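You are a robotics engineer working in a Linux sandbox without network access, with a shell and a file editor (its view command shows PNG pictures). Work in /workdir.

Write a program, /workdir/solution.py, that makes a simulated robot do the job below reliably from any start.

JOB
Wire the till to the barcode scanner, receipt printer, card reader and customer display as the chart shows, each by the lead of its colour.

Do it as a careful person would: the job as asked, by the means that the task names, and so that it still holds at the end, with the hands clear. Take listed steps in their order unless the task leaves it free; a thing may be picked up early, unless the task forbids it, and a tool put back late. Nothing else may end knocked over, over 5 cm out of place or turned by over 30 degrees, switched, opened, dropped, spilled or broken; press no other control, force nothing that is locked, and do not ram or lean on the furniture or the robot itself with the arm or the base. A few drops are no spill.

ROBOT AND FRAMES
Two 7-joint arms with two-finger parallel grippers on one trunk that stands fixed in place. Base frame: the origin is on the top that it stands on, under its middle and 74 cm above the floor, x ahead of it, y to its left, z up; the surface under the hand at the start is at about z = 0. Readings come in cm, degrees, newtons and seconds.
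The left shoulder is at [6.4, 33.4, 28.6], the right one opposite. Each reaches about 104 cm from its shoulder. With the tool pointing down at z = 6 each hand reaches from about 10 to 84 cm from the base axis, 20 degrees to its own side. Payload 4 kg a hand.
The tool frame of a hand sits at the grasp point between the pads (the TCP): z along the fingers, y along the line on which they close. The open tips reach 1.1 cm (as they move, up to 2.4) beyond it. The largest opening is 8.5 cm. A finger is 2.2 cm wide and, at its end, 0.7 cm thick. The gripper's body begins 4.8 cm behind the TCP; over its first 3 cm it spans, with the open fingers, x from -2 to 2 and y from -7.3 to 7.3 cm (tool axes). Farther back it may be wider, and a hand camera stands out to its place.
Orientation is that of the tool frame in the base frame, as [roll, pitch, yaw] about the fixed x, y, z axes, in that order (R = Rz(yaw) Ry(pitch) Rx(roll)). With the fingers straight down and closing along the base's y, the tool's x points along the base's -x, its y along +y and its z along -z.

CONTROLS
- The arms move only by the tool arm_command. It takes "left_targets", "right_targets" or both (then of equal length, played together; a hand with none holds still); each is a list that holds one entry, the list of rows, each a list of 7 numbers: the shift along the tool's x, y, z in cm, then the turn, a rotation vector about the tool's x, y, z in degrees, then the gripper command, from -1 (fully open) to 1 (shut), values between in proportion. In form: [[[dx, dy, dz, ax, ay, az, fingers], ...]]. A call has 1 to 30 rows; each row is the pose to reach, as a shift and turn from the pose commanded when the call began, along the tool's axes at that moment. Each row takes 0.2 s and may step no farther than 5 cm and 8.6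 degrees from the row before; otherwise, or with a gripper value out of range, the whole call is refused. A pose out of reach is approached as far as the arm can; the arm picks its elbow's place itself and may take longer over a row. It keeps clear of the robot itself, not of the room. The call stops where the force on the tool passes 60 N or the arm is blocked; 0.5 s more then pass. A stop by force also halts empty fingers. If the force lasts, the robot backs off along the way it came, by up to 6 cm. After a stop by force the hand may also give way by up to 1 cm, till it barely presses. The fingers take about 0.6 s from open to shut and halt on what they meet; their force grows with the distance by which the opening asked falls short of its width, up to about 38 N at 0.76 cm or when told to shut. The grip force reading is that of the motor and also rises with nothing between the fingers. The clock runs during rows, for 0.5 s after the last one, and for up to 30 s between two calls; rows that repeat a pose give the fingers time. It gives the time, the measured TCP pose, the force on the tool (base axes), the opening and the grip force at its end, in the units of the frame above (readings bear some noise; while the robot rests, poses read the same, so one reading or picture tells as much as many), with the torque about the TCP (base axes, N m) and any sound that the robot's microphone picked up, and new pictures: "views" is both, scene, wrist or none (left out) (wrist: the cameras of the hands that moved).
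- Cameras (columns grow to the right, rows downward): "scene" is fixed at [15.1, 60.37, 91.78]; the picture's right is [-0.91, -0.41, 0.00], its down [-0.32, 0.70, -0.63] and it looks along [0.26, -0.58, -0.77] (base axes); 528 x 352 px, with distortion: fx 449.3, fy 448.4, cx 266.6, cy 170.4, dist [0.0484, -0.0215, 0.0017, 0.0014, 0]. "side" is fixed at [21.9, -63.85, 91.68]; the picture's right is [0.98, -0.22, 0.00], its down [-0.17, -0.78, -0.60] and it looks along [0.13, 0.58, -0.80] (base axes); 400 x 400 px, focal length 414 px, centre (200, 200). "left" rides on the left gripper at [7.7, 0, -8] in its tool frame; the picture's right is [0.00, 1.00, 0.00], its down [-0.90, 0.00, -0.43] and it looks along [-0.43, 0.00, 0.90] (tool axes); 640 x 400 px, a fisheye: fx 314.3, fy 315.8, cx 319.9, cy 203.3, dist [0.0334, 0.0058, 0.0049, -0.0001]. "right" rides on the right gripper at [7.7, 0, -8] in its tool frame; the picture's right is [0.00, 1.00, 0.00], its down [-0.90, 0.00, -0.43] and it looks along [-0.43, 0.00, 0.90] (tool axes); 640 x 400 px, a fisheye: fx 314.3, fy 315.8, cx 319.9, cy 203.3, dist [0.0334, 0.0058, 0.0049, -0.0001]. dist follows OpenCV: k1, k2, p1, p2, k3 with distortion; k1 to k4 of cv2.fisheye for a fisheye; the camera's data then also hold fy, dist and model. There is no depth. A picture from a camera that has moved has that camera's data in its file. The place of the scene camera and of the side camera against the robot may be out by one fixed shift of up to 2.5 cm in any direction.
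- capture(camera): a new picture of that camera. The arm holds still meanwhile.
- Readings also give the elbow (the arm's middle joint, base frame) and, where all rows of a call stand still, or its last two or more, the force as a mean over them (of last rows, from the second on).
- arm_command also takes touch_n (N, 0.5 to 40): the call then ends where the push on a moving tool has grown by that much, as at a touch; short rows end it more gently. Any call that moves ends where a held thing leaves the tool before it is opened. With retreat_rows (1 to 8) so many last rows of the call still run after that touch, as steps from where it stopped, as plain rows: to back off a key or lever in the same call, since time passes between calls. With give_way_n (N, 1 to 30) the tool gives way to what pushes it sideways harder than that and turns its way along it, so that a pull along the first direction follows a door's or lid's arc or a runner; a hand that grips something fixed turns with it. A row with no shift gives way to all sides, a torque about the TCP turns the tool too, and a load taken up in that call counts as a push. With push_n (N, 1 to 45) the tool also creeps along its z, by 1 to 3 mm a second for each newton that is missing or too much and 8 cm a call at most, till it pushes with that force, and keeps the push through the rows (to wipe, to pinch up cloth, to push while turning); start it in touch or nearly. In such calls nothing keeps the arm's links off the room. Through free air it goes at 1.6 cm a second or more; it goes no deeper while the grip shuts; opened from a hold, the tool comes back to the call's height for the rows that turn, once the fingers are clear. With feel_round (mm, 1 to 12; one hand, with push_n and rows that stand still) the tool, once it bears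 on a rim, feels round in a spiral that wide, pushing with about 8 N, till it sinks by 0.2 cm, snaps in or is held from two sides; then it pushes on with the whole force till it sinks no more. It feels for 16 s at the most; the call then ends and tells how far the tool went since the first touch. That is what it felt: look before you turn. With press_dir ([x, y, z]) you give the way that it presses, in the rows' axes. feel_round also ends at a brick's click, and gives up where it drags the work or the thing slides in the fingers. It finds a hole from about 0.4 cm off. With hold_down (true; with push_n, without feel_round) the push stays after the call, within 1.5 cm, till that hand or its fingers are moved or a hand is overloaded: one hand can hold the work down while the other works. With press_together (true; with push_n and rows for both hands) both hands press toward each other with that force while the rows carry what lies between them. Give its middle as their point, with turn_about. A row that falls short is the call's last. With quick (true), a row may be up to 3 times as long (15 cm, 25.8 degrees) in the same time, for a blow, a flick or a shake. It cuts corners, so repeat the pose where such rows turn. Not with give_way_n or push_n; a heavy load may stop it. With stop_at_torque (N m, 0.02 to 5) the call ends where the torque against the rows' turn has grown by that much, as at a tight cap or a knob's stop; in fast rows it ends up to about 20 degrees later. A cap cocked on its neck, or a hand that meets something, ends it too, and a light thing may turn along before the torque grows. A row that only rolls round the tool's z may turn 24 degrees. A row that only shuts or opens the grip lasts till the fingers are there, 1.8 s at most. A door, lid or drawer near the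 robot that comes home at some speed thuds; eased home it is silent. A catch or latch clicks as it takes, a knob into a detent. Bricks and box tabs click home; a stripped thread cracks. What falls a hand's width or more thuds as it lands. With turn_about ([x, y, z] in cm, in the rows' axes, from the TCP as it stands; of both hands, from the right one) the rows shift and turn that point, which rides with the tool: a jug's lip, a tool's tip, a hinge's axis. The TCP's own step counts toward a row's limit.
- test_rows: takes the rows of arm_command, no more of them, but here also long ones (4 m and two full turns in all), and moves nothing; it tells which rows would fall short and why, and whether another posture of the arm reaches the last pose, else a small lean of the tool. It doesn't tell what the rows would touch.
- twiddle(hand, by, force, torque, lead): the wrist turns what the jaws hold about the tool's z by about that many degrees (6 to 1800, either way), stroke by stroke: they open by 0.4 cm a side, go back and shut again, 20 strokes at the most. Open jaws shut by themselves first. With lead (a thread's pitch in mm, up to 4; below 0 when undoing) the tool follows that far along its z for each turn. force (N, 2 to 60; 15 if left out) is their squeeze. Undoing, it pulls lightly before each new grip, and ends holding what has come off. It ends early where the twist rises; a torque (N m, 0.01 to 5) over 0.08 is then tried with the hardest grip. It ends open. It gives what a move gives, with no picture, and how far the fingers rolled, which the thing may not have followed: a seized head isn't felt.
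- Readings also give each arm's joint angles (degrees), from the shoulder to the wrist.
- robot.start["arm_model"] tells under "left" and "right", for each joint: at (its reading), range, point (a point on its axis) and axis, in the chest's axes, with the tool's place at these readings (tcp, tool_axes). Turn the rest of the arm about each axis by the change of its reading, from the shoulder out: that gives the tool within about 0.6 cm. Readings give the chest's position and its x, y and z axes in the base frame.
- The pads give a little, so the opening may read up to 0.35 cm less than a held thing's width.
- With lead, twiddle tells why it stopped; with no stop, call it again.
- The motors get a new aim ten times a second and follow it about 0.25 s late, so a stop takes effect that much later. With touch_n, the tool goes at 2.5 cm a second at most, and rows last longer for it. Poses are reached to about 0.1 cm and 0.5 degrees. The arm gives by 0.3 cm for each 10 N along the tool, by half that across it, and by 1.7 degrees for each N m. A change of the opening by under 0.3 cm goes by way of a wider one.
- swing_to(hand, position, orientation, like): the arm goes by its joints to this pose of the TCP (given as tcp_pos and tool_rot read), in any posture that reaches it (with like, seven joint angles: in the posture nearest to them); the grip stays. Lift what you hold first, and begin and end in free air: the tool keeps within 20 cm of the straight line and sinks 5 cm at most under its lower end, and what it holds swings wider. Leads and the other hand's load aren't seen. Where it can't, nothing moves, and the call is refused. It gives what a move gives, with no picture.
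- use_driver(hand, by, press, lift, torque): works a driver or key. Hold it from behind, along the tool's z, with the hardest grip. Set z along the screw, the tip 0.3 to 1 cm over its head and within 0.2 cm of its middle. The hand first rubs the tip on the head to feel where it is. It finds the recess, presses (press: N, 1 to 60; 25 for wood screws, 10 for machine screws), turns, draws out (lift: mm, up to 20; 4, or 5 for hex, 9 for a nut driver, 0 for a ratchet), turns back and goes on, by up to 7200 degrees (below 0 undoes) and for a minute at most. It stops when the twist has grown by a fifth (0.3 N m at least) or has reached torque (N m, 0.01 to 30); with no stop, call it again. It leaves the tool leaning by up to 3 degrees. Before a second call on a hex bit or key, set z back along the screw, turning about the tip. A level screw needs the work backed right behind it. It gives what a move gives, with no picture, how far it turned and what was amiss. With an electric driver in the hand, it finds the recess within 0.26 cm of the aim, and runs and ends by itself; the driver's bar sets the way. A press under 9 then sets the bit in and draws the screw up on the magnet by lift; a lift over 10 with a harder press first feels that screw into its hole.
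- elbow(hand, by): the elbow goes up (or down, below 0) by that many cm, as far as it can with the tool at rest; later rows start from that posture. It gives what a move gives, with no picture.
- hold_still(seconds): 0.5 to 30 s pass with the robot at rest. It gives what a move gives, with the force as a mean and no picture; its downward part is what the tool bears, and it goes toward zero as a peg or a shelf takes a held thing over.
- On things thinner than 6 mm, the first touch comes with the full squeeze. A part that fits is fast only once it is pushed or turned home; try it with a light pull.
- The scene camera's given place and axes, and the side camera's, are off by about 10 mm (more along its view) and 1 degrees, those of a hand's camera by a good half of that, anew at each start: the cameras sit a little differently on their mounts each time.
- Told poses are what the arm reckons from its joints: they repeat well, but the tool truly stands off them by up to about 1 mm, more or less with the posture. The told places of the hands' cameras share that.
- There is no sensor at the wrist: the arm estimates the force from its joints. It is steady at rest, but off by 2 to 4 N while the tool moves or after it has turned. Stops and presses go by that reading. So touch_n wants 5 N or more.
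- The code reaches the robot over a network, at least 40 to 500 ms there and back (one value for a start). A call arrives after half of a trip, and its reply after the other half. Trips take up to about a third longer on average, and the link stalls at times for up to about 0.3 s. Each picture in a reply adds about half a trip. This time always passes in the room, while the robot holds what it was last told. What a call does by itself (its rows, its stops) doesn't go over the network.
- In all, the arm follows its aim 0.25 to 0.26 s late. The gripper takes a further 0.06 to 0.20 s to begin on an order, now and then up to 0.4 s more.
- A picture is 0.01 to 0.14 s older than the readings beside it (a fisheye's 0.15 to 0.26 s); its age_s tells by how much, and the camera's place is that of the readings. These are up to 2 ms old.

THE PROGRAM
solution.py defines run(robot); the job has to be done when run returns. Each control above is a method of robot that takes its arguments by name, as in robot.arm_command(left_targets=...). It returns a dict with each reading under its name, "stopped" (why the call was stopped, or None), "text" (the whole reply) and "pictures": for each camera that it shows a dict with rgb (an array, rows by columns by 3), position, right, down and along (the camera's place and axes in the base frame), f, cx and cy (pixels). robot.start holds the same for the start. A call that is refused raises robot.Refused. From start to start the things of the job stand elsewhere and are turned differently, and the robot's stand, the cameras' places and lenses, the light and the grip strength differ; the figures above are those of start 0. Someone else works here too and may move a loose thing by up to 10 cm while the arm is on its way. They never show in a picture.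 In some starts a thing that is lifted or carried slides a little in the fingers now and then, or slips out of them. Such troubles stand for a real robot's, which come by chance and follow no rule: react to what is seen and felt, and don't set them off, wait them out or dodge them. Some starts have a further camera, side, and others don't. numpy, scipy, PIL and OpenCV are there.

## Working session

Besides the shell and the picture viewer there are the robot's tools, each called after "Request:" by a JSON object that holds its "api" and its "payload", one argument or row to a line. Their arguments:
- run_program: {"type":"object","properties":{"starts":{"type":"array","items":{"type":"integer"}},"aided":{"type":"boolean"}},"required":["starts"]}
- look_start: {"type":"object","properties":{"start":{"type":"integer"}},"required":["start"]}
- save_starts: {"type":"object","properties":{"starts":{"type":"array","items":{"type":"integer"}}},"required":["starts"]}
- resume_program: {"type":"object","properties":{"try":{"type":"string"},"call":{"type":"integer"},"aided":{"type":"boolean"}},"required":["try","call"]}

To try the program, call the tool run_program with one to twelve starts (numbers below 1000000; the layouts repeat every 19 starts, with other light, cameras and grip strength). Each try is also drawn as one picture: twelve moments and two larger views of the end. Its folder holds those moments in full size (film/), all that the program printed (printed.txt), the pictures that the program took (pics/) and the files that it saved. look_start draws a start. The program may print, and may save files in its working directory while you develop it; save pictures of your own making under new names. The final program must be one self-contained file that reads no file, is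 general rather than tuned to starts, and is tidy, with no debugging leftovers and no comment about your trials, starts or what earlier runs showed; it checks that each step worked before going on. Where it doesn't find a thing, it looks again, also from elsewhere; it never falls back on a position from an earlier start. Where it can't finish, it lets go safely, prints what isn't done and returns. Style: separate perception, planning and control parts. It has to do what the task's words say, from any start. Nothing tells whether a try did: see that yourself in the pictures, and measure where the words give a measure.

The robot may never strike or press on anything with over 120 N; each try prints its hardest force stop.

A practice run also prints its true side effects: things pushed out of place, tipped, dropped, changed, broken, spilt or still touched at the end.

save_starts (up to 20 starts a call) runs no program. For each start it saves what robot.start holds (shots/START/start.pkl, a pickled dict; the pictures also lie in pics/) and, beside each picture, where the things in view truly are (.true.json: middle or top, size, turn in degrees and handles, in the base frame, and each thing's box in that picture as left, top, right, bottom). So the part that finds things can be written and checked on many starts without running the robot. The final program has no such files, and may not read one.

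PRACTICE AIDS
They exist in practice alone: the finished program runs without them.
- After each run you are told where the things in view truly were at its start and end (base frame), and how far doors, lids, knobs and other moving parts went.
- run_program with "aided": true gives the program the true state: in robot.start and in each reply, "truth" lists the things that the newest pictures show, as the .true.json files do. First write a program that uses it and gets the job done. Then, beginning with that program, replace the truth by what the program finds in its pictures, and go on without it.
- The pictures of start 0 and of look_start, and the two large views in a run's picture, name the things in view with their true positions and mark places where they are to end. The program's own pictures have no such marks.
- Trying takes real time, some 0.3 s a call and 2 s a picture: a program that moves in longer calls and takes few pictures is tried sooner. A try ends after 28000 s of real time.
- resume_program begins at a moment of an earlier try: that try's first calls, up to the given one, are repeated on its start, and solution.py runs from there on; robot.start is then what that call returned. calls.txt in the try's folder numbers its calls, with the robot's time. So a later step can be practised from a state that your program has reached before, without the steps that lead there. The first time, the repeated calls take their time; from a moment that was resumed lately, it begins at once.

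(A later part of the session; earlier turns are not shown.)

Request:
{"api": "run_program", "payload": {
  "starts": [97,116,106,98,108,113,105,101,109,102,104,95],
  "aided": true
}}

```text
start 97: the program ran to its end; ended at 1200 s after 433 calls; force stops 0; side effects: none; picture: runs/021_start97/film.png
truly, at the start (base frame, cm): red lead middle [22.3, 12.1, 0.3]; red plug middle [34.0, 24.6, 0.6], turned -17.0 degrees; red plug middle [29.4, 26.0, 0.6], turned -17.0 degrees; yellow lead middle [20.2, -3.8, 0.3]; yellow plug middle [32.9, 7.8, 0.6], turned -23.0 degrees; yellow plug middle [28.5, 9.6, 0.6], turned -23.0 degrees; blue lead middle [52.1, 50.2, 0.3]; blue plug middle [47.5, 33.9, 0.7], turned 157.0 degrees; blue plug middle [43.1, 35.7, 0.7], turned 158.0 degrees; green lead middle [48.4, 38.0, 0.3]; green plug middle [45.5, 21.3, 0.6], turned 163.0 degrees; green plug middle [40.9, 22.9, 0.6], turned 162.0 degrees; till middle [48.5, 9.1, 9.7], turned -136.0 degrees; card reader middle [34.3, -7.4, 4.0], turned -135.0 degrees; customer display middle [24.7, -17.0, 7.3], turned -135.0 degrees; receipt printer middle [65.1, 23.3, 4.7], turned -135.0 degrees
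truly, at the end (base frame, cm): red lead middle [47.1, 31.4, 1.7]; red plug middle [68.3, 37.7, 2.8], turned -135.0 degrees; red plug middle [41.1, 12.4, 2.8], turned -136.0 degrees; yellow lead middle [41.9, 28.5, 1.3]; yellow plug middle [59.5, 29.0, 2.8], turned -135.0 degrees; yellow plug middle [49.2, 20.6, 2.8], turned -135.0 degrees; blue lead middle [30.2, 17.3, 1.2]; blue plug middle [28.9, -2.0, 2.8], turned -135.0 degrees; blue plug middle [45.3, 16.3, 2.8], turned -134.0 degrees; green lead middle [18.5, 7.8, 0.9]; green plug middle [19.2, -11.4, 2.8], turned -135.0 degrees; green plug middle [37.1, 8.2, 2.8], turned -135.0 degrees; receipt printer middle [65.1, 23.3, 4.7], turned -135.0 degrees; barcode scanner middle [74.0, 32.1, 6.6], turned -135.0 degrees; till middle [48.8, 8.8, 9.7], turned -134.0 degrees; till roll middle [29.0, -43.1, 3.3], turned -110.0 degrees
4 27.1  2.8] left 0.93
#318   grip [1.8 0.  0. ] 3.3 0.55 width 1.68
#324 ('red', 'till') [40.7 26.5  0.6] 21 0.72 ('left', 3.9)
#332   aside 0.854 True
#332   shift 0.85 [38.7 26.1  2.8] [49.2 29.5  2.8] left 0.91
#337   grip [-1.8  0.  -0. ] 3.3 0.86 width 1.68
#343 ('red', 'till') [50.9 29.   0.6] -17 0.72 ('left', 2.9)
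#352   grip [-0.4  0.   0. ] 3.3 0.0 width 1.68
#356   sight True [41.69 11.9   2.81] -45.5 [41.77 11.39  2.82] -45.5
#359   slip [ 0.03 -4.04] 1.68
#359   line up [ 0.11  0.05 -0.    0.    0.    0.  ]
      #362 arm_command snap None
#362   push {'push_n': 20.0} [-0.13  0.05 -0.03  0.2   1.3   0.16] [-16.2, 12.1, 5.6] snap
#366   check ('red', 'till') [ 0.03 -0.12  0.81]
#366 ('red', 'device') [34.3 31.2  0.5] 121 0.9 ('left', 11.9)
#375   grip [-1.  0.  0.] 3.3 0.1 width 1.72
#380   sight True [67.39 38.32  2.81] -44.5 [67.39 38.31  2.81] -44.4
#383   slip [-0.06 -0.33] 1.68
#383   line up [ 0.05  0.05 -0.    0.    0.    0.  ]
#386   push {'push_n': 20.0} [ 1.68  0.07  0.03 -0.4   0.6   0.08] [-4.4, 4.0, 0.3] 
      #387 arm_command snap None
#387   push {'push_n': 20.0} [ 2.25  0.16 -0.04 -0.7   1.4   0.08] [-16.5, 11.7, 4.9] snap
#391   check ('red', 'device') [ 0.11 -0.09 -0.13]
#395   check ('blue', 'device') [-0.01 -0.01 -0.49]
#395   check ('green', 'device') [-0.05  0.05 -0.84]
#397   check ('green', 'till') [ 0.2  -0.16  1.74]
#397   check ('yellow', 'till') [ 0.21 -0.53  2.  ]
#397   check ('blue', 'till') [-0.04  0.02  1.66]
#399   check ('red', 'till') [-0.04  0.05 -0.28]
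#401   check ('red', 'device') [-0.02 -0.05 -0.56]
#401   check ('yellow', 'device') [-0.09 -0.01 -0.25]
#401   press ('green', 'till') 0.20116187731554547 left
#408   pressed [-0.18  0.01  0.    0.2   1.    0.06] [-13.2, 7.6, 5.8]
#412   check ('green', 'till') [ 0.03 -0.12  0.28]
#412   press ('yellow', 'till') 0.20839101640549273 left
#419   pressed [-0.12 -0.35  0.02 -0.4   1.2   0.16] [-15.6, 6.0, 6.6]
#423   check ('yellow', 'till') [ 0.05 -0.08 -0.14]
#426   check ('blue', 'device') [ 0.01 -0.01 -0.57]
#426   check ('green', 'device') [-0.04  0.03 -0.7 ]
#429   check ('green', 'till') [ 0.01  0.02 -0.2 ]
#429   check ('yellow', 'till') [-0.01 -0.07  0.47]
#429   check ('blue', 'till') [-0.06  0.03  1.57]
#431   check ('red', 'till') [ 0.01  0.1  -0.75]
#433   check ('red', 'device') [ 0.02 -0.06 -0.87]
#433   check ('yellow', 'device') [-0.05 -0.    0.02]
#433 All four leads are plugged in at both ends.
wall 2496 cpu 177 sim 1199.9 calls 434 pics 82

start 116: the program ran to its end; ended at 1060 s after 427 calls; force stops 0; side effects: none; picture: runs/021_start116/film.png
truly, at the start (base frame, cm): red lead middle [22.3, 12.1, 0.3]; red plug middle [34.0, 24.6, 0.6], turned -17.0 degrees; red plug middle [29.4, 26.0, 0.6], turned -17.0 degrees; yellow lead middle [20.2, -3.8, 0.3]; yellow plug middle [32.9, 7.8, 0.6], turned -23.0 degrees; yellow plug middle [28.5, 9.6, 0.6], turned -23.0 degrees; blue lead middle [52.1, 50.2, 0.3]; blue plug middle [47.5, 33.9, 0.7], turned 157.0 degrees; blue plug middle [43.1, 35.7, 0.7], turned 158.0 degrees; green lead middle [48.4, 38.0, 0.3]; green plug middle [45.5, 21.3, 0.6], turned 163.0 degrees; green plug middle [40.9, 22.9, 0.6], turned 162.0 degrees; card reader middle [34.3, -7.4, 4.0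], turned -135.0 degrees; till middle [48.5, 9.1, 9.7], turned -136.0 degrees; customer display middle [24.7, -17.0, 7.3], turned -135.0 degrees; receipt printer middle [65.1, 23.3, 4.7], turned -135.0 degrees
truly, at the end (base frame, cm): red lead middle [44.0, 33.7, 1.1]; red plug middle [40.8, 12.5, 2.8], turned -135.0 degrees; red plug middle [68.3, 37.7, 2.8], turned -135.0 degrees; yellow lead middle [42.8, 29.1, 1.1]; yellow plug middle [59.5, 29.0, 2.8], turned -135.0 degrees; yellow plug middle [49.0, 20.8, 2.8], turned -134.0 degrees; blue lead middle [25.2, 17.0, 1.0]; blue plug middle [45.1, 16.5, 2.8], turned -135.0 degrees; blue plug middle [28.8, -2.0, 2.8], turned -135.0 degrees; green lead middle [29.7, 9.5, 1.8]; green plug middle [19.2, -11.4, 2.8], turned -136.0 degrees; green plug middle [36.8, 8.4, 2.8], turned -135.0 degrees; receipt printer middle [65.1, 23.3, 4.7], turned -135.0 degrees; barcode scanner middle [73.9, 32.1, 6.6], turned -135.0 degrees; till middle [48.6, 9.0, 9.7], turned -135.0 degrees; till roll middle [29.0, -43.1, 3.3], turned -110.0 degrees
blue', 'device') [43.3 36.4  0.7] -104 0.72 ('left', 5.1)
#297   grip [-0.3  0.  -0. ] 3.2 0.0 width 1.6
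#301   sight True [29.47 -2.73  2.8 ] -45.2 [29.46 -2.74  2.81] -45.1
#304   slip [-0.02  2.2 ] 1.6
#304   line up [ 0.02  0.01 -0.    0.    0.   -0.  ]
      #307 arm_command snap None
#307   push {'push_n': 20.0} [ 0.08  0.03 -0.03  0.3   1.3   0.15] [-12.1, 15.7, 7.9] snap
#311   check ('blue', 'device') [-0.   -0.11  0.37]
#311 ('blue', 'till') [47.  34.1  0.7] -55 0.94 ('left', 3.5)
#320   grip [-0.7  0.  -0. ] 3.2 0.05 width 1.6
#324   sight True [45.84 15.94  2.79] -45.5 [45.81 15.88  2.8 ] -45.5
#327   slip [-0.07 -3.16] 1.6
#327   line up [ 0.12 -0.15 -0.    0.    0.    0.  ]
      #330 arm_command snap None
#330   push {'push_n': 20.0} [-0.31  0.08  0.01 -0.    1.3   0.31] [-15.1, 13.2, 6.7] snap
#334   check ('blue', 'till') [-0.28 -0.14  0.17]
#334 ('red', 'till') [35.5 25.6  0.6] 44 0.93 ('left', 5.7)
#342   grip [-1.  0.  0.] 2.8 0.07 width 1.72
#346   sight True [41.72 11.9   2.81] -45.5 [41.71 11.8   2.81] -45.5
#349   slip [-0.    0.73] 1.68
#349   line up [ 0.17 -0.17 -0.    0.    0.    0.  ]
      #352 arm_command snap None
#352   push {'push_n': 20.0} [ 0.01  0.06 -0.01 -0.1   1.4   0.31] [-13.2, 14.3, 7.1] snap
#356   check ('red', 'till') [ 0.1  -0.14  1.22]
#356 ('red', 'device') [30.5 30.   0.6] 65 0.93 None
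#359   shift 0.08 [29.4 27.3  2.4] [29.3 23.3  2.4] right 0.94
#369   grip [-2.9  0.1 -6. ] 2.4 0.0 width 0.64
#375 ('red', 'device') [31.8 24.7  0.6] 30 0.72 ('left', 9.4)
#390   grip [-0.4  0.   0. ] 3.3 0.0 width 1.72
#395   sight True [67.4  38.31  2.78] -44.4 [67.4  38.3   2.79] -44.4
#398   slip [ 0.   -0.16] 1.72
#398   line up [ 0.04  0.04 -0.    0.    0.    0.  ]
#401   push {'push_n': 20.0} [ 1.98  0.15 -0.   -0.1  -0.    0.23] [-3.6, 4.2, 0.2] 
      #402 arm_command snap None
#402   push {'push_n': 20.0} [ 2.25  0.22  0.04 -0.5   1.2   0.14] [-18.0, 10.9, 6.0] snap
#406   check ('red', 'device') [ 0.06 -0.18 -0.52]
#410   check ('green', 'device') [-0.13  0.16 -0.73]
#410   check ('blue', 'device') [-0.11  0.2   0.71]
#413   check ('green', 'till') [-0.02 -0.01  0.8 ]
#413   check ('blue', 'till') [-0.11  0.14  1.11]
#413   check ('yellow', 'till') [-0.06 -0.08  2.44]
#418   check ('red', 'till') [-0.14  0.11  1.16]
#427   check ('red', 'device') [ 0.01  0.02 -0.8 ]
#427   check ('yellow', 'device') [-0.03  0.02 -0.05]
#427 All four leads are plugged in at both ends.
wall 2365 cpu 154 sim 1059.5 calls 428 pics 74

start 106: the program ran to its end; ended at 1015 s after 424 calls; force stops 0; side effects: none; picture: runs/021_start106/film.png
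truly, at the start (base frame, cm): red lead middle [26.0, -18.5, 0.3]; red plug middle [28.7, -1.9, 0.6], turned -1.0 degrees; red plug middle [23.9, -1.8, 0.6], turned -1.0 degrees; yellow lead middle [36.6, -5.1, 0.3]; yellow plug middle [37.9, 12.0, 0.6], turned 16.0 degrees; yellow plug middle [33.3, 10.7, 0.6], turned 16.0 degrees; blue lead middle [29.6, 43.3, 0.5]; blue plug middle [27.3, 26.4, 0.7], turned 169.0 degrees; blue plug middle [22.1, 28.0, 0.7], turned 163.0 degrees; green lead middle [29.9, 40.3, 0.3]; green plug middle [38.7, 26.0, 0.6], turned -162.0 degrees; green plug middle [34.3, 24.1, 0.6], turned -159.0 degrees; card reader middle [46.1, -11.2, 4.0], turned -88.0 degrees; till middle [49.5, 10.0, 9.7], turned -90.0 degrees; customer display middle [46.5, -24.6, 7.3], turned -95.0 degrees; receipt printer middle [49.5, 32.5, 4.7], turned -90.0 degrees
truly, at the end (base frame, cm): red lead middle [30.6, 22.6, 1.8]; red plug middle [41.6, 7.1, 2.8], turned -90.0 degrees; red plug middle [40.3, 46.7, 2.8], turned -83.0 degrees; yellow lead middle [29.9, 19.9, 1.1]; yellow plug middle [41.6, 32.5, 2.8], turned -90.0 degrees; yellow plug middle [41.6, 18.7, 2.8], turned -90.0 degrees; blue lead middle [34.3, 8.5, 2.0]; blue plug middle [41.7, -11.2, 2.8], turned -89.0 degrees; blue plug middle [41.8, 12.9, 2.9], turned -90.0 degrees; green lead middle [32.5, -3.9, 1.2]; green plug middle [41.5, -24.9, 2.8], turned -95.0 degrees; green plug middle [41.6, 1.2, 2.8], turned -90.0 degrees; receipt printer middle [49.5, 32.5, 4.7], turned -90.0 degrees; barcode scanner middle [48.2, 47.6, 6.6], turned -84.0 degrees; till middle [49.5, 10.0, 9.7], turned -90.0 degrees; wiring chart middle [70.8, 46.8, 13.3], turned -91.0 degrees
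  sight True [40.25 46.76  2.79] 5.8 [40.23 46.75  2.8 ] 5.8
#294   slip [-0.15 -3.3 ] 1.68
#294   line up [-0.01 -0.02 -0.    0.    0.    0.  ]
      #297 arm_command snap None
#297   push {'push_n': 20.0} [ 0.94 -0.07  0.05 -0.    0.5   0.26] [-7.6, -0.3, 2.7] snap
#301   check ('red', 'device') [-0.11  0.04  0.1 ]
#301 ('blue', 'till') [25.6 25.4  0.7] -101 0.95 ('right', 8.2)
#310   shift 0.12 [25.4 23.5  2.5] [33.2 21.7  2.5] right 0.97
#316   grip [ 1.8  0.  -0. ] 2.7 0.07 width 1.6
#322 ('blue', 'till') [33.6 23.5  0.7] -103 0.72 ('right', 1.9)
#331   grip [-0.3  0.  -0. ] 3.2 0.0 width 1.6
#335   sight True [42.84 12.91  2.8 ] 0.2 [42.9  12.84  2.8 ] 0.2
#338   slip [ 0.56 -9.39] 1.6
#338   SETBACK the blue plug has slipped in the fingers
#340   put away [34.8 12.9  0.7]
#346 ('blue', 'device') [34.8 12.9  0.7] 0 0.72 ('right', 1.3)
#354   grip [-0.3  0.  -0. ] 3.2 0.0 width 1.96
#354   roll 10.819995956623195
#360   grip [-0.3  0.  -0. ] 2.2 0.0 width 1.6
#364   sight True [ 39.46 -11.49   2.8 ] 2.3 [ 39.48 -11.5    2.81] 2.2
#367   slip [0.06 1.15] 1.6
#367   line up [ 0.    0.02 -0.    0.    0.   -0.  ]
#370   push {'push_n': 20.0} [ 1.68  0.03 -0.04 -0.2   0.3   0.07] [-4.8, -1.8, -1.5] 
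      #371 arm_command snap None
#371   push {'push_n': 20.0} [ 3.38  0.09 -0.03 -0.3   1.1   0.17] [-19.6, -3.6, 7.6] snap
#375   check ('blue', 'device') [-0.1   0.03 -0.7 ]
#375 ('blue', 'till') [15.7 27.   0.7] 179 0.95 None
#378   shift 0.16 [19.7 27.2  2.4] [19.6 19.2  2.4] right 0.96
#382   grip [-3.9  0.1 -3. ] 2.4 0.12 width 0.27
#388 ('blue', 'till') [16.5 16.9  0.7] -142 0.72 ('right', 3.0)
#397   grip [-0.4 -0.  -0. ] 3.2 0.0 width 1.6
#401   sight True [42.9  12.84  2.8 ] 0.2 [42.91 12.82  2.81] 0.2
#404   slip [ 0.41 -4.25] 1.6
#404   line up [ 0.01  0.01 -0.    0.    0.   -0.  ]
      #407 arm_command snap None
#407   push {'push_n': 20.0} [ 0.07  0.02 -0.24 -0.5   1.    0.21] [-15.0, -2.2, -0.3] snap
#411   check ('blue', 'till') [ 0.01 -0.03  0.24]
#414   check ('green', 'device') [-0.15 -0.16  1.03]
#414   check ('blue', 'device') [ 0.01  0.1  -0.85]
#416   check ('yellow', 'till') [-0.21 -0.2   0.76]
#416   check ('green', 'till') [0.05 0.01 0.31]
#416   check ('blue', 'till') [ 0.01  0.08 -0.06]
#418   check ('red', 'till') [ 0.02 -0.03  0.37]
#424   check ('yellow', 'device') [-0.06 -0.01 -0.67]
#424   check ('red', 'device') [-0.07  0.    0.73]
#424 All four leads are plugged in at both ends.
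wall 2253 cpu 156 sim 1015.0 calls 425 pics 73

start 98: the simulator could not run this start; take another

start 108: the program ran to its end; ended at 761 s after 339 calls; force stops 0; side effects: none; picture: runs/021_start108/film.png
truly, at the start (base frame, cm): red lead middle [28.2, -11.0, 0.3]; red plug middle [24.1, 5.3, 0.6], turned 22.0 degrees; red plug middle [19.7, 3.5, 0.6], turned 22.0 degrees; yellow lead middle [42.3, -8.7, 4.0]; yellow plug middle [37.7, 5.3, 0.6], turned 32.0 degrees; yellow plug middle [33.7, 2.8, 0.6], turned 32.0 degrees; blue lead middle [23.2, 36.1, 0.3]; blue plug middle [25.7, 19.2, 0.7], turned -180.0 degrees; blue plug middle [20.9, 19.2, 0.7], turned -180.0 degrees; green lead middle [37.3, 35.1, 0.3]; green plug middle [37.5, 17.9, 0.6], turned 152.0 degrees; green plug middle [33.2, 20.2, 0.6], turned 152.0 degrees; barcode scanner middle [46.4, 46.7, 6.6], turned -89.0 degrees; wiring chart middle [69.7, 42.6, 13.3], turned -93.0 degrees; receipt printer middle [49.5, 32.5, 4.7], turned -90.0 degrees; card reader middle [49.5, -11.0, 4.0], turned -90.0 degrees
truly, at the end (base frame, cm): red lead middle [27.1, 25.7, 1.1]; red plug middle [41.6, 7.1, 2.8], turned -90.0 degrees; red plug middle [38.7, 46.6, 2.8], turned -89.0 degrees; yellow lead middle [26.7, 26.6, 0.9]; yellow plug middle [41.6, 18.7, 2.8], turned 90.0 degrees; yellow plug middle [41.6, 32.5, 2.8], turned -90.0 degrees; blue lead middle [26.0, 1.0, 0.9]; blue plug middle [41.8, 12.9, 2.8], turned -90.0 degrees; blue plug middle [41.9, -11.0, 2.8], turned -90.0 degrees; green lead middle [26.9, -9.5, 2.5]; green plug middle [41.2, -24.3, 2.8], turned -84.0 degrees; green plug middle [41.6, 1.3, 2.8], turned -90.0 degrees; receipt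 printer middle [49.5, 32.5, 4.7], turned -90.0 degrees; barcode scanner middle [46.6, 46.7, 6.6], turned -89.0 degrees; till middle [49.5, 10.0, 9.7], turned -90.0 degrees; wiring chart middle [69.7, 42.6, 13.3], turned -93.0 degrees
7.08  2.82] 0.1
#218   slip [-0.13 -2.69] 1.68
#218   line up [-0.01  0.   -0.    0.    0.   -0.  ]
      #221 arm_command snap None
#221   push {'push_n': 20.0} [-0.24  0.03  0.06  0.5   1.   -0.41] [-19.7, 1.8, 8.9] snap
#225   check ('red', 'till') [-0.25 -0.06  0.11]
#225 ('red', 'device') [19.5  3.6  0.6] 110 0.92 ('left', 11.7)
#233   grip [-0.4  0.   0. ] 3.3 0.0 width 1.72
#240   sight True [39.87 46.64  2.8 ] 0.6 [39.85 46.63  2.8 ] 0.7
#243   slip [-0.17 -1.5 ] 1.72
#243   line up [-0.13  0.01 -0.    0.    0.    0.  ]
      #246 arm_command snap None
#246   push {'push_n': 20.0} [-0.01 -0.04  0.07 -0.1   0.9  -0.11] [-17.7, -1.4, 6.2] snap
#250   check ('red', 'device') [-0.22  0.03 -0.1 ]
#250 ('green', 'till') [33.  20.1  0.6] -116 0.91 ('right', 5.6)
#262   grip [-1.3 -0.   0. ] 2.8 0.1 width 1.2
#266   sight True [42.88  1.25  2.76] 0.1 [42.89  1.23  2.78] 0.1
#269   slip [0.09 1.05] 1.2
#269   line up [ 0.12  0.02 -0.    0.    0.    0.  ]
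      #272 arm_command snap None
#272   push {'push_n': 20.0} [-0.04  0.01 -0.07 -0.41  1.2   0.5 ] [-19.9, -2.0, 4.6] snap
#276   check ('green', 'till') [-0.05 -0.12 -0.36]
#276 ('green', 'device') [40.1 15.9  0.6] -46 0.92 ('right', 4.9)
#284   aside 0.6608 True
#284   shift 0.26 [32.5 20.3  2.4] [28.7 30.6  2.4] right 0.94
#293   grip [-8.3 -2.5 36.7] 2.4 0.12 width 0.32
#298 ('green', 'device') [28.7 22.   0.6] -106 0.72 ('right', 5.9)
#301   stale [(array([34.7, 24.9,  0.6]), -55, 0.95)]
#301 ('green', 'device') [34.7 24.9  0.6] -55 0.95 ('right', 5.2)
#309   grip [-0.3  0.   0. ] 2.8 0.0 width 1.2
#315   sight True [ 39.66 -24.64   2.79] 5.8 [ 39.66 -24.64   2.79] 5.6
#318   slip [0.07 1.26] 1.2
#318   line up [ 0.04  0.09 -0.    0.    0.    0.  ]
#321   push {'push_n': 20.0} [ 1.51 -0.03 -0.01 -0.2   0.5   0.29] [-7.6, -1.5, 1.3] 
      #322 arm_command snap None
#322   push {'push_n': 20.0} [ 2.81 -0.03  0.03 -0.3   1.3   0.39] [-20.4, -1.6, 6.7] snap
#326   check ('green', 'device') [-0.09 -0.06  0.03]
#328   check ('green', 'device') [0.02 0.05 0.04]
#328   check ('blue', 'device') [-0.01  0.07 -0.03]
#331   check ('yellow', 'till') [-0.16 -0.09 -0.14]
#331   check ('green', 'till') [ 0.01  0.05 -0.31]
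#331   check ('blue', 'till') [-0.01  0.08 -0.12]
#333   check ('red', 'till') [-0.06 -0.09 -0.15]
#339   check ('red', 'device') [-0.01 -0.02 -0.58]
#339   check ('yellow', 'device') [-0.04 -0.02  0.13]
#339 All four leads are plugged in at both ends.
wall 1881 cpu 131 sim 761.2 calls 340 pics 62

start 113: the simulator could not run this start; take another

start 105: the program ran to its end; ended at 973 s after 388 calls; force stops 0; side effects: none; picture: runs/021_start105/film.png
truly, at the start (base frame, cm): red lead middle [28.7, -6.5, 0.3]; red plug middle [32.7, 10.1, 0.6], turned 20.0 degrees; red plug middle [28.2, 8.4, 0.6], turned 20.0 degrees; yellow lead middle [36.3, -20.1, 0.3]; yellow plug middle [36.2, -2.9, 0.6], turned 23.0 degrees; yellow plug middle [31.7, -4.8, 0.6], turned 23.0 degrees; blue lead middle [22.6, 35.3, 0.3]; blue plug middle [25.1, 18.4, 0.7], turned -180.0 degrees; blue plug middle [20.3, 18.4, 0.7], turned -180.0 degrees; green lead middle [32.8, 36.0, 0.3]; green plug middle [35.3, 19.4, 0.6], turned -180.0 degrees; green plug middle [30.4, 19.3, 0.6], turned -180.0 degrees; receipt printer middle [46.9, 32.4, 4.7], turned -82.0 degrees; card reader middle [49.5, -11.0, 4.0], turned -90.0 degrees; till middle [49.5, 10.0, 9.7], turned -90.0 degrees; barcode scanner middle [46.2, 46.2, 6.6], turned -92.0 degrees
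truly, at the end (base frame, cm): red lead middle [30.8, 25.9, 1.6]; red plug middle [41.6, 7.1, 2.8], turned -90.0 degrees; red plug middle [39.9, 46.4, 2.8], turned -91.0 degrees; yellow lead middle [26.5, 20.0, 1.0]; yellow plug middle [39.0, 31.3, 2.8], turned -82.0 degrees; yellow plug middle [41.6, 18.7, 2.8], turned -90.0 degrees; blue lead middle [31.3, 8.4, 1.9]; blue plug middle [41.8, -11.0, 2.8], turned -90.0 degrees; blue plug middle [41.8, 12.9, 2.8], turned -90.0 degrees; green lead middle [28.0, -10.7, 1.3]; green plug middle [41.4, -24.5, 2.9], turned -86.0 degrees; green plug middle [41.6, 1.3, 2.8], turned -90.0 degrees; receipt printer middle [46.9, 32.4, 4.7], turned -82.0 degrees; barcode scanner middle [47.9, 46.1, 6.6], turned -92.0 degrees; till middle [49.5, 10.0, 9.7], turned -90.0 degrees; wiring chart middle [69.8, 38.2, 13.3], turned -87.0 degrees
257 ('yellow', 'device') [31.   4.7  0.6] -4 0.72 ('left', 3.8)
#260   stale [(array([30.8, -1.6,  0.6]), -5, 0.93)]
#260 ('yellow', 'device') [30.8 -1.6  0.6] -5 0.93 ('left', 3.3)
#264   shift 0.14 [32.6 -1.8  2.5] [32.3 -5.8  2.5] left 0.93
#270   grip [1.8 0.  0. ] 2.45 0.07 width 1.73
#276 ('yellow', 'device') [30.5 -5.6  0.6] -5 0.72 ('left', 3.2)
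#285   grip [-0.4 -0.   0. ] 3.3 0.0 width 1.73
#290   sight True [40.35 31.56  2.81] 7.5 [40.36 31.54  2.81] 7.8
#293   slip [0.02 0.03] 1.67
#293   line up [ 0.   -0.12 -0.    0.    0.   -0.  ]
      #296 arm_command snap None
#296   push {'push_n': 20.0} [-0.12  0.03  0.02  0.3   1.1   0.11] [-19.4, -3.7, 5.8] snap
#300   check ('yellow', 'device') [-0.09  0.05  0.96]
#300 ('blue', 'till') [20.2 18.3  0.7] -80 0.96 ('right', 4.8)
#312   grip [-0.7  0.  -0. ] 3.2 0.05 width 1.6
#316   sight True [42.84 12.98  2.79] -0.2 [42.85 12.92  2.8 ] -0.2
#319   slip [-0.09  2.2 ] 1.6
#319   line up [ 0.2  -0.05  0.    0.    0.   -0.  ]
      #322 arm_command snap None
#322   push {'push_n': 20.0} [-0.11  0.03  0.02 -0.51  1.1   0.62] [-19.7, -2.8, 5.8] snap
#326   check ('blue', 'till') [-0.08 -0.06 -0.52]
#326 ('blue', 'device') [25.2 19.   0.7] -94 0.84 ('right', 4.0)
#330   aside 2.1390000000000002 True
#330   shift 0.26 [25.9 27.7  2.4] [28.1 35.4  2.4] right 0.84
#334   grip [-8.9 -0.   8.5] 2.4 0.1 width 0.32
#339 ('blue', 'device') [24.4 27.3  0.7] -115 0.72 ('right', 4.4)
#343   shift 0.18 [28.  30.9  2.4] [23.8 35.2  2.4] right 0.88
#347   grip [-5.4 -0.1  6. ] 2.4 0.05 width 0.23
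#352 ('blue', 'device') [27.3 31.   0.7] -51 0.72 ('right', 2.7)
#361   grip [-0.7  0.  -0. ] 3.2 0.0 width 1.6
#366   sight True [ 42.91 -11.     2.75] -0.1 [ 42.9  -11.03   2.77] -0.3
#369   slip [-0.03  1.56] 1.6
#369   line up [ 0.16 -0.01  0.    0.    0.   -0.  ]
      #372 arm_command snap None
#372   push {'push_n': 20.0} [-0.03 -0.02  0.06 -0.51  1.    0.58] [-19.5, -1.7, 7.1] snap
#376   check ('blue', 'device') [-0.07 -0.03 -0.49]
#378   check ('blue', 'device') [-0.11  0.17 -0.59]
#378   check ('green', 'device') [ 0.05  0.03 -0.73]
#380   check ('green', 'till') [0.02 0.01 0.02]
#380   check ('yellow', 'till') [-0.12  0.04 -0.46]
#380   check ('blue', 'till') [-0.08  0.1   0.27]
#382   check ('red', 'till') [0.06 0.02 0.11]
#388   check ('red', 'device') [0.09 0.05 0.66]
#388   check ('yellow', 'device') [-0.01  0.02  1.36]
#388 All four leads are plugged in at both ends.
wall 2273 cpu 163 sim 972.3 calls 389 pics 76

start 101: the program ran to its end; ended at 1265 s after 490 calls; force stops 0; side effects: none; picture: runs/021_start101/film.png
truly, at the start (base frame, cm): red lead middle [16.3, 5.9, 0.3]; red plug middle [27.4, 18.5, 0.6], turned -33.0 degrees; red plug middle [23.4, 21.2, 0.6], turned -33.0 degrees; yellow lead middle [18.0, -5.0, 0.3]; yellow plug middle [30.0, 7.0, 0.6], turned -33.0 degrees; yellow plug middle [26.0, 9.6, 0.6], turned -33.0 degrees; blue lead middle [47.0, 37.3, 0.3]; blue plug middle [32.6, 27.2, 0.7], turned 116.0 degrees; blue plug middle [31.8, 32.0, 0.7], turned 130.0 degrees; green lead middle [51.7, 35.0, 0.4]; green plug middle [40.6, 22.5, 0.6], turned 133.0 degrees; green plug middle [37.6, 25.6, 0.6], turned 125.0 degrees; card reader middle [33.5, -5.0, 4.0], turned -141.0 degrees; till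 middle [48.5, 9.3, 9.7], turned -134.0 degrees; customer display middle [23.1, -15.5, 7.3], turned -137.0 degrees; receipt printer middle [63.1, 25.7, 4.7], turned -139.0 degrees
truly, at the end (base frame, cm): red lead middle [44.4, 31.2, 2.2]; red plug middle [66.5, 36.6, 2.8], turned -113.0 degrees; red plug middle [41.0, 12.3, 2.8], turned -133.0 degrees; yellow lead middle [39.3, 34.3, 2.1]; yellow plug middle [54.6, 28.7, 2.8], turned -122.0 degrees; yellow plug middle [48.8, 20.8, 2.8], turned -132.0 degrees; blue lead middle [25.8, 18.9, 0.9]; blue plug middle [45.1, 16.4, 2.8], turned -132.0 degrees; blue plug middle [29.8, -0.5, 2.8], turned -141.0 degrees; green lead middle [17.5, 9.4, 1.4]; green plug middle [37.1, 8.0, 2.8], turned -132.0 degrees; green plug middle [19.1, -11.4, 2.8], turned -137.0 degrees; barcode scanner middle [73.7, 33.4, 6.6], turned -114.0 degrees; receipt printer middle [61.3, 24.5, 4.7], turned -123.0 degrees; till roll middle [29.0, -43.1, 3.3], turned -110.0 degrees; wiring chart middle [87.8, 15.7, 13.3], turned -137.0 degrees
4.7   0.8 -18.9] 2.4 0.0 width 0.28
#358 ('red', 'device') [26.1 33.3  0.6] 79 0.72 None
#366   stale [(array([30.9, 27.2,  0.6]), 77, 0.92), (array([20.8, -1.4,  0.6]), -63, 0.89)]
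#366 ('red', 'till') [30.9 27.2  0.6] 77 0.92 ('right', 8.7)
#374   shift 0.14 [31.4 28.9  2.5] [27.5 29.9  2.5] right 0.93
#379   grip [1.8 0.  0. ] 2.45 0.1 width 1.73
#385 ('red', 'till') [26.2 28.7  0.6] 41 0.72 ('right', 3.9)
#390   shift 0.2 [22.  24.7  2.4] [23.9 18.9  2.4] right 0.94
#395   grip [-5.9 -0.5  9. ] 1.6 0.07 width 0.28
#400 ('red', 'till') [22.5 24.7  0.6] 99 0.72 ('right', 4.5)
#409   grip [-1.3  0.  -0. ] 2.8 0.02 width 1.73
#413   sight True [41.95 11.65  2.8 ] -43.7 [41.97 11.61  2.8 ] -43.7
#416   slip [-0.16  2.2 ] 1.73
#416   line up [ 0.16 -0.09 -0.    0.    0.    0.  ]
      #419 arm_command snap None
#419   push {'push_n': 20.0} [-0.17 -0.07  0.06 -0.41  1.4   0.94] [-12.7, 13.6, -0.7] snap
#423   check ('red', 'till') [-0.14  0.11  1.7 ]
#423 ('red', 'device') [21.4 -0.8  0.6] -46 0.92 ('left', 6.3)
#440   grip [-0.4 -0.  -0. ] 3.3 0.0 width 1.73
#445   sight True [66.64 36.25  2.81] -22.7 [66.65 36.23  2.81] -22.6
#448   slip [-0.08 -0.41] 1.68
#448   line up [ 0.04 -0.   -0.    0.    0.    0.  ]
      #451 arm_command snap None
#451   push {'push_n': 20.0} [ 0.79  0.26 -0.05 -0.11  1.6   0.46] [-17.7, 6.7, 5.4] snap
#455   check ('red', 'device') [ 0.  -0.  -0.3]
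#458   check ('green', 'device') [ 0.17 -0.1   0.31]
#458   check ('blue', 'device') [ 0.09 -0.1   0.23]
#460   check ('yellow', 'till') [ 0.05 -0.38  2.63]
#460   check ('green', 'till') [ 0.11 -0.15  1.05]
#460   check ('blue', 'till') [-0.06 -0.44  1.82]
#462   check ('red', 'till') [ 0.06 -0.18  0.96]
#464   check ('yellow', 'device') [-0.03 -0.01 -0.88]
#466   check ('red', 'device') [ 0.02  0.02 -0.03]
#466   press ('green', 'device') 0.16634778722125887 left
#475   pressed [-0.15 -0.04  0.01 -0.1   0.7  -0.46] [-9.8, 11.2, 5.3]
#479   check ('green', 'device') [-0.01 -0.11  0.31]
#481   check ('green', 'device') [ 0.02  0.03 -0.21]
#481   check ('blue', 'device') [ 0.1  -0.09  0.3 ]
#484   check ('yellow', 'till') [ 0.06 -0.41  2.83]
#484   check ('green', 'till') [ 0.12 -0.15  1.17]
#484   check ('blue', 'till') [-0.08 -0.46  1.93]
#486   check ('red', 'till') [ 0.09 -0.2   1.18]
#488   check ('yellow', 'device') [-0.04 -0.01 -0.7 ]
#490   check ('red', 'device') [-0.02  0.04  0.45]
#490 All four leads are plugged in at both ends.
wall 2665 cpu 177 sim 1264.4 calls 491 pics 90

start 109: the program ran to its end; ended at 2658 s after 875 calls; force stops 0; side effects: none; picture: runs/021_start109/film.png
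truly, at the start (base frame, cm): red lead middle [18.0, -1.5, 0.3]; red plug middle [24.2, 14.1, 0.6], turned -14.0 degrees; red plug middle [19.6, 15.2, 0.6], turned -14.0 degrees; yellow lead middle [22.7, 11.2, 0.6]; yellow plug middle [36.5, 20.3, 0.6], turned -48.0 degrees; yellow plug middle [33.3, 23.9, 0.6], turned -48.0 degrees; blue lead middle [62.6, 44.8, 0.4]; blue plug middle [49.4, 34.2, 0.7], turned 122.0 degrees; blue plug middle [46.8, 38.3, 0.7], turned 121.0 degrees; green lead middle [56.5, 34.5, 0.3]; green plug middle [44.0, 23.0, 0.6], turned 126.0 degrees; green plug middle [41.6, 27.2, 0.6], turned 125.0 degrees; till middle [49.1, 7.4, 9.7], turned -135.0 degrees; card reader middle [32.1, -5.2, 4.0], turned -150.0 degrees; customer display middle [24.7, -17.0, 7.3], turned -135.0 degrees; receipt printer middle [62.8, 23.5, 4.7], turned -137.0 degrees
truly, at the end (base frame, cm): red lead middle [46.7, 30.0, 1.8]; red plug middle [65.8, 35.8, 2.8], turned -126.0 degrees; red plug middle [41.6, 11.3, 2.8], turned 35.0 degrees; yellow lead middle [41.7, 26.5, 1.9]; yellow plug middle [44.7, 21.9, 0.6], turned -160.0 degrees; yellow plug middle [49.6, 19.1, 2.8], turned 48.0 degrees; blue lead middle [30.2, 20.8, 1.1]; blue plug middle [45.7, 14.9, 2.8], turned -134.0 degrees; blue plug middle [29.3, -0.6, 2.8], turned -149.0 degrees; green lead middle [29.1, 10.4, 1.3]; green plug middle [37.4, 7.0, 2.8], turned -139.0 degrees; green plug middle [19.3, -11.3, 2.8], turned -138.0 degrees; till middle [49.2, 7.3, 9.7], turned -135.0 degrees; receipt printer middle [63.0, 23.3, 4.7], turned -137.0 degrees; till roll middle [29.0, -43.1, 3.3], turned -110.0 degrees; barcode scanner middle [72.1, 31.0, 6.6], turned -128.0 degrees
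, 5.2)
#780   stale [(array([42.8, 21.2,  0.6]), 131, 0.81)]
#780   shift 0.03 [39.3 27.1  2.4] [46.7 30.1  2.4] left 0.8
#784   grip [ -4.2   3.1 -38.8] 1.6 0.14 width 0.0
#784   SETBACK the fingers missed the yellow lead
#786 ('yellow', 'device') [42.8 21.2  0.6] 131 0.81 ('left', 13.6)
#794   stale [(array([37.5, 21.8,  0.6]), -76, 0.77)]
#794   SETBACK there is no way to uncover the yellow plug
#794 ('yellow', 'device') [37.5 21.8  0.6] -76 0.77 ('left', 5.2)
#799   stale [(array([42.8, 21.1,  0.6]), 131, 0.81)]
#799   shift 0.49 [39.9 28.2  2.4] [50.5 31.1  2.4] left 0.77
#803   grip [ -5.6   3.8 -48.4] 1.6 0.53 width 0.0
#803   SETBACK the fingers missed the yellow lead
#805 ('yellow', 'device') [42.8 21.1  0.6] 131 0.81 ('left', 13.7)
#812   stale [(array([37.6, 21.8,  0.6]), -77, 0.76)]
#812   SETBACK there is no way to uncover the yellow plug
#812 ('yellow', 'device') [37.6 21.8  0.6] -77 0.76 ('left', 5.2)
#817   stale [(array([42.9, 21.2,  0.6]), 130, 0.82)]
#817   shift 1.06 [39.4 27.4  2.4] [45.4 27.6  2.4] left 0.76
#821   grip [ -5.1   3.1 -41.5] 1.6 0.07 width 0.0
#821   SETBACK the fingers missed the yellow lead
#823 ('yellow', 'device') [42.9 21.2  0.6] 130 0.82 ('left', 13.6)
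#831   stale [(array([37.6, 21.8,  0.6]), -76, 0.8)]
#831   shift 3.74 [44.2 36.2  2.4] [42.3 39.7  2.4] left 0.82
#839   grip [ 10.5 -10.8 169.1] 1.6 3.82 width 0.33
#847 ('yellow', 'device') [38.1 22.9  0.6] -102 0.81 ('left', 2.0)
#849   stale [(array([43. , 21.2,  0.6]), 132, 0.81)]
#849   shift 0.87 [37.5 28.9  2.4] [43.5 29.7  2.4] left 0.81
#853   grip [ -5.7  -1.8 -10.3] 2.0 0.86 width 0.33
#861 ('yellow', 'device') [44.8 21.9  0.6] 110 0.82 ('left', 8.7)
#867   stale [(array([41.2, 33.4,  0.6]), 52, 0.86)]
#867   SETBACK there is no way to uncover the yellow plug
#867 ('yellow', 'device') [41.2 33.4  0.6] 52 0.86 ('left', 4.6)
#869   stale [(array([44.7, 21.8,  0.6]), 110, 0.82)]
#869 ('yellow', 'device') [44.7 21.8  0.6] 110 0.82 ('left', 5.8)
#871   stale [(array([41.3, 33.4,  0.6]), 51, 0.87)]
#871   SETBACK there is no way to uncover the yellow plug
#871 ('yellow', 'device') [41.3 33.4  0.6] 51 0.87 ('left', 4.6)
#873   stale [(array([44.7, 21.8,  0.6]), 110, 0.81)]
#873 ('yellow', 'device') [44.7 21.8  0.6] 110 0.81 ('left', 5.9)
#875   stale [(array([41.3, 33.7,  0.6]), 52, 0.85)]
#875   SETBACK there is no way to uncover the yellow plug
#875 Not done: the yellow lead isn't seen to be home in the device
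wall 5100 cpu 420 sim 2657.8 calls 876 pics 160

start 102: the program ran to its end; ended at 2042 s after 772 calls; force stops 0; side effects: none; picture: runs/021_start102/film.png
truly, at the start (base frame, cm): red lead middle [28.4, -7.4, 0.3]; red plug middle [22.2, 8.2, 0.6], turned 30.0 degrees; red plug middle [18.0, 5.8, 0.6], turned 30.0 degrees; yellow lead middle [33.8, -13.2, 0.4]; yellow plug middle [32.8, 3.5, 0.6], turned 12.0 degrees; yellow plug middle [28.5, 2.5, 0.6], turned 23.0 degrees; blue lead middle [22.2, 35.2, 0.5]; blue plug middle [24.6, 18.3, 0.7], turned -180.0 degrees; blue plug middle [19.8, 18.4, 0.7], turned -180.0 degrees; green lead middle [24.7, 27.0, 0.3]; green plug middle [34.4, 13.4, 0.6], turned -160.0 degrees; green plug middle [30.2, 10.9, 0.6], turned -152.0 degrees; card reader middle [46.7, -10.1, 4.0], turned -89.0 degrees; barcode scanner middle [49.5, 46.0, 6.6], turned -90.0 degrees; receipt printer middle [47.6, 31.4, 4.7], turned -88.0 degrees; till middle [49.5, 10.0, 9.7], turned -90.0 degrees
truly, at the end (base frame, cm): red lead middle [31.1, 22.4, 1.2]; red plug middle [41.6, 7.1, 2.9], turned -91.0 degrees; red plug middle [41.7, 46.0, 2.8], turned -90.0 degrees; yellow lead middle [33.3, 15.4, 2.0]; yellow plug middle [39.9, 31.1, 2.8], turned -87.0 degrees; yellow plug middle [41.6, 18.7, 2.8], turned -90.0 degrees; blue lead middle [31.8, 0.2, 3.7]; blue plug middle [41.0, -12.9, 2.8], turned -81.0 degrees; blue plug middle [41.8, 12.8, 2.8], turned -89.0 degrees; green lead middle [28.6, -10.8, 1.1]; green plug middle [41.6, 1.3, 2.7], turned -90.0 degrees; green plug middle [41.6, -25.1, 2.7], turned -90.0 degrees; receipt printer middle [47.9, 31.4, 4.7], turned -88.0 degrees; barcode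 scanner middle [49.6, 46.0, 6.6], turned -90.0 degrees; till middle [49.6, 10.0, 9.7], turned -90.0 degrees; wiring chart middle [70.5, 43.0, 13.3], turned -87.0 degrees
.7)
#627   stale [(array([31. , 13.2,  0.6]), 71, 0.47)]
#627 ('red', 'till') [31.  13.2  0.6] 71 0.47 ('left', 2.8)
#629   shift 0.35 [29.7 12.1  2.8] [27.   9.1  2.8] left 0.5
#634   grip [-1.8  0.   0. ] 2.45 0.34 width 1.67
#640 ('red', 'till') [28.2 10.5  0.6] 48 0.72 ('left', 2.7)
#643   stale []
#643   shift 0.06 [24.3 17.8  2.4] [22.3 28.6  2.4] right 0.72
#653   grip [   2.7    7.8 -127.3] 1.6 0.07 width 0.31
#661 ('red', 'till') [31.5  8.8  0.6] 68 0.92 ('left', 3.2)
#674   grip [-0.4  0.   0. ] 3.3 0.0 width 1.8
#678   sight True [43.01  7.07  2.8 ] 0.1 [43.03  7.07  2.8 ] 0.1
#681   slip None 1.08
#681   SETBACK the red plug has slipped in the fingers
#683   put away [32.4 11.   0.6]
#689 ('red', 'till') [32.4 11.   0.6] 0 0.72 ('left', 1.2)
#697   grip [-0.7 -0.   0. ] 3.3 0.0 width 1.08
#697   handover None
#701   put away [30.5 14.4  0.6]
#706   SETBACK there was no room to turn the red plug over
#707 ('red', 'till') [30.5 14.4  0.6] 10 0.72 ('left', 1.8)
#715   grip [-1. -0. -0.] 3.3 0.0 width 2.01
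#715   roll 34.52913358675111
#721   grip [-0.4 -0.  -0. ] 2.3 0.0 width 0.0
#721   SETBACK the fingers missed the red lead
#723 ('red', 'till') [32.4 14.6  0.6] 21 0.7 ('left', 2.8)
#731   grip [-1.3  0.   0. ] 2.45 0.77 width 1.08
#731   handover ('left', array([37., 12., 16.]), 5.9, 8.6)
      #738 arm_command None stopped in row 8 (left hand): the force on the tool changed by as much as was asked; the commanded pose now lies on the row's line, as far along as the tool got
#738   SETBACK the left fingers came down on something
#739 ('red', 'till') [31.8 15.4  0.6] 28 0.92 ('left', 2.5)
#747   grip [-0.1  0.  -0. ] 2.45 1.1 width 1.71
#751   sight True [43.03  7.07  2.8 ] 0.1 [43.05  7.07  2.8 ] 0.1
#754   slip [ 0.27 -2.19] 1.71
#754   line up [-0.01 -0.02 -0.    0.    0.    0.  ]
      #757 arm_command snap None
#757   push {'push_n': 20.0} [ 0.03 -0.06 -0.12  0.1   1.2  -0.36] [-17.4, 2.2, 2.0] snap
#761   check ('red', 'till') [ 0.01  0.11 -0.41]
#764   check ('blue', 'device') [-0.14  0.05 -1.87]
#764   check ('green', 'device') [-0.15  0.02 -0.55]
#767   check ('yellow', 'till') [0.06 0.1  1.08]
#767   check ('blue', 'till') [-0.13  0.04  2.37]
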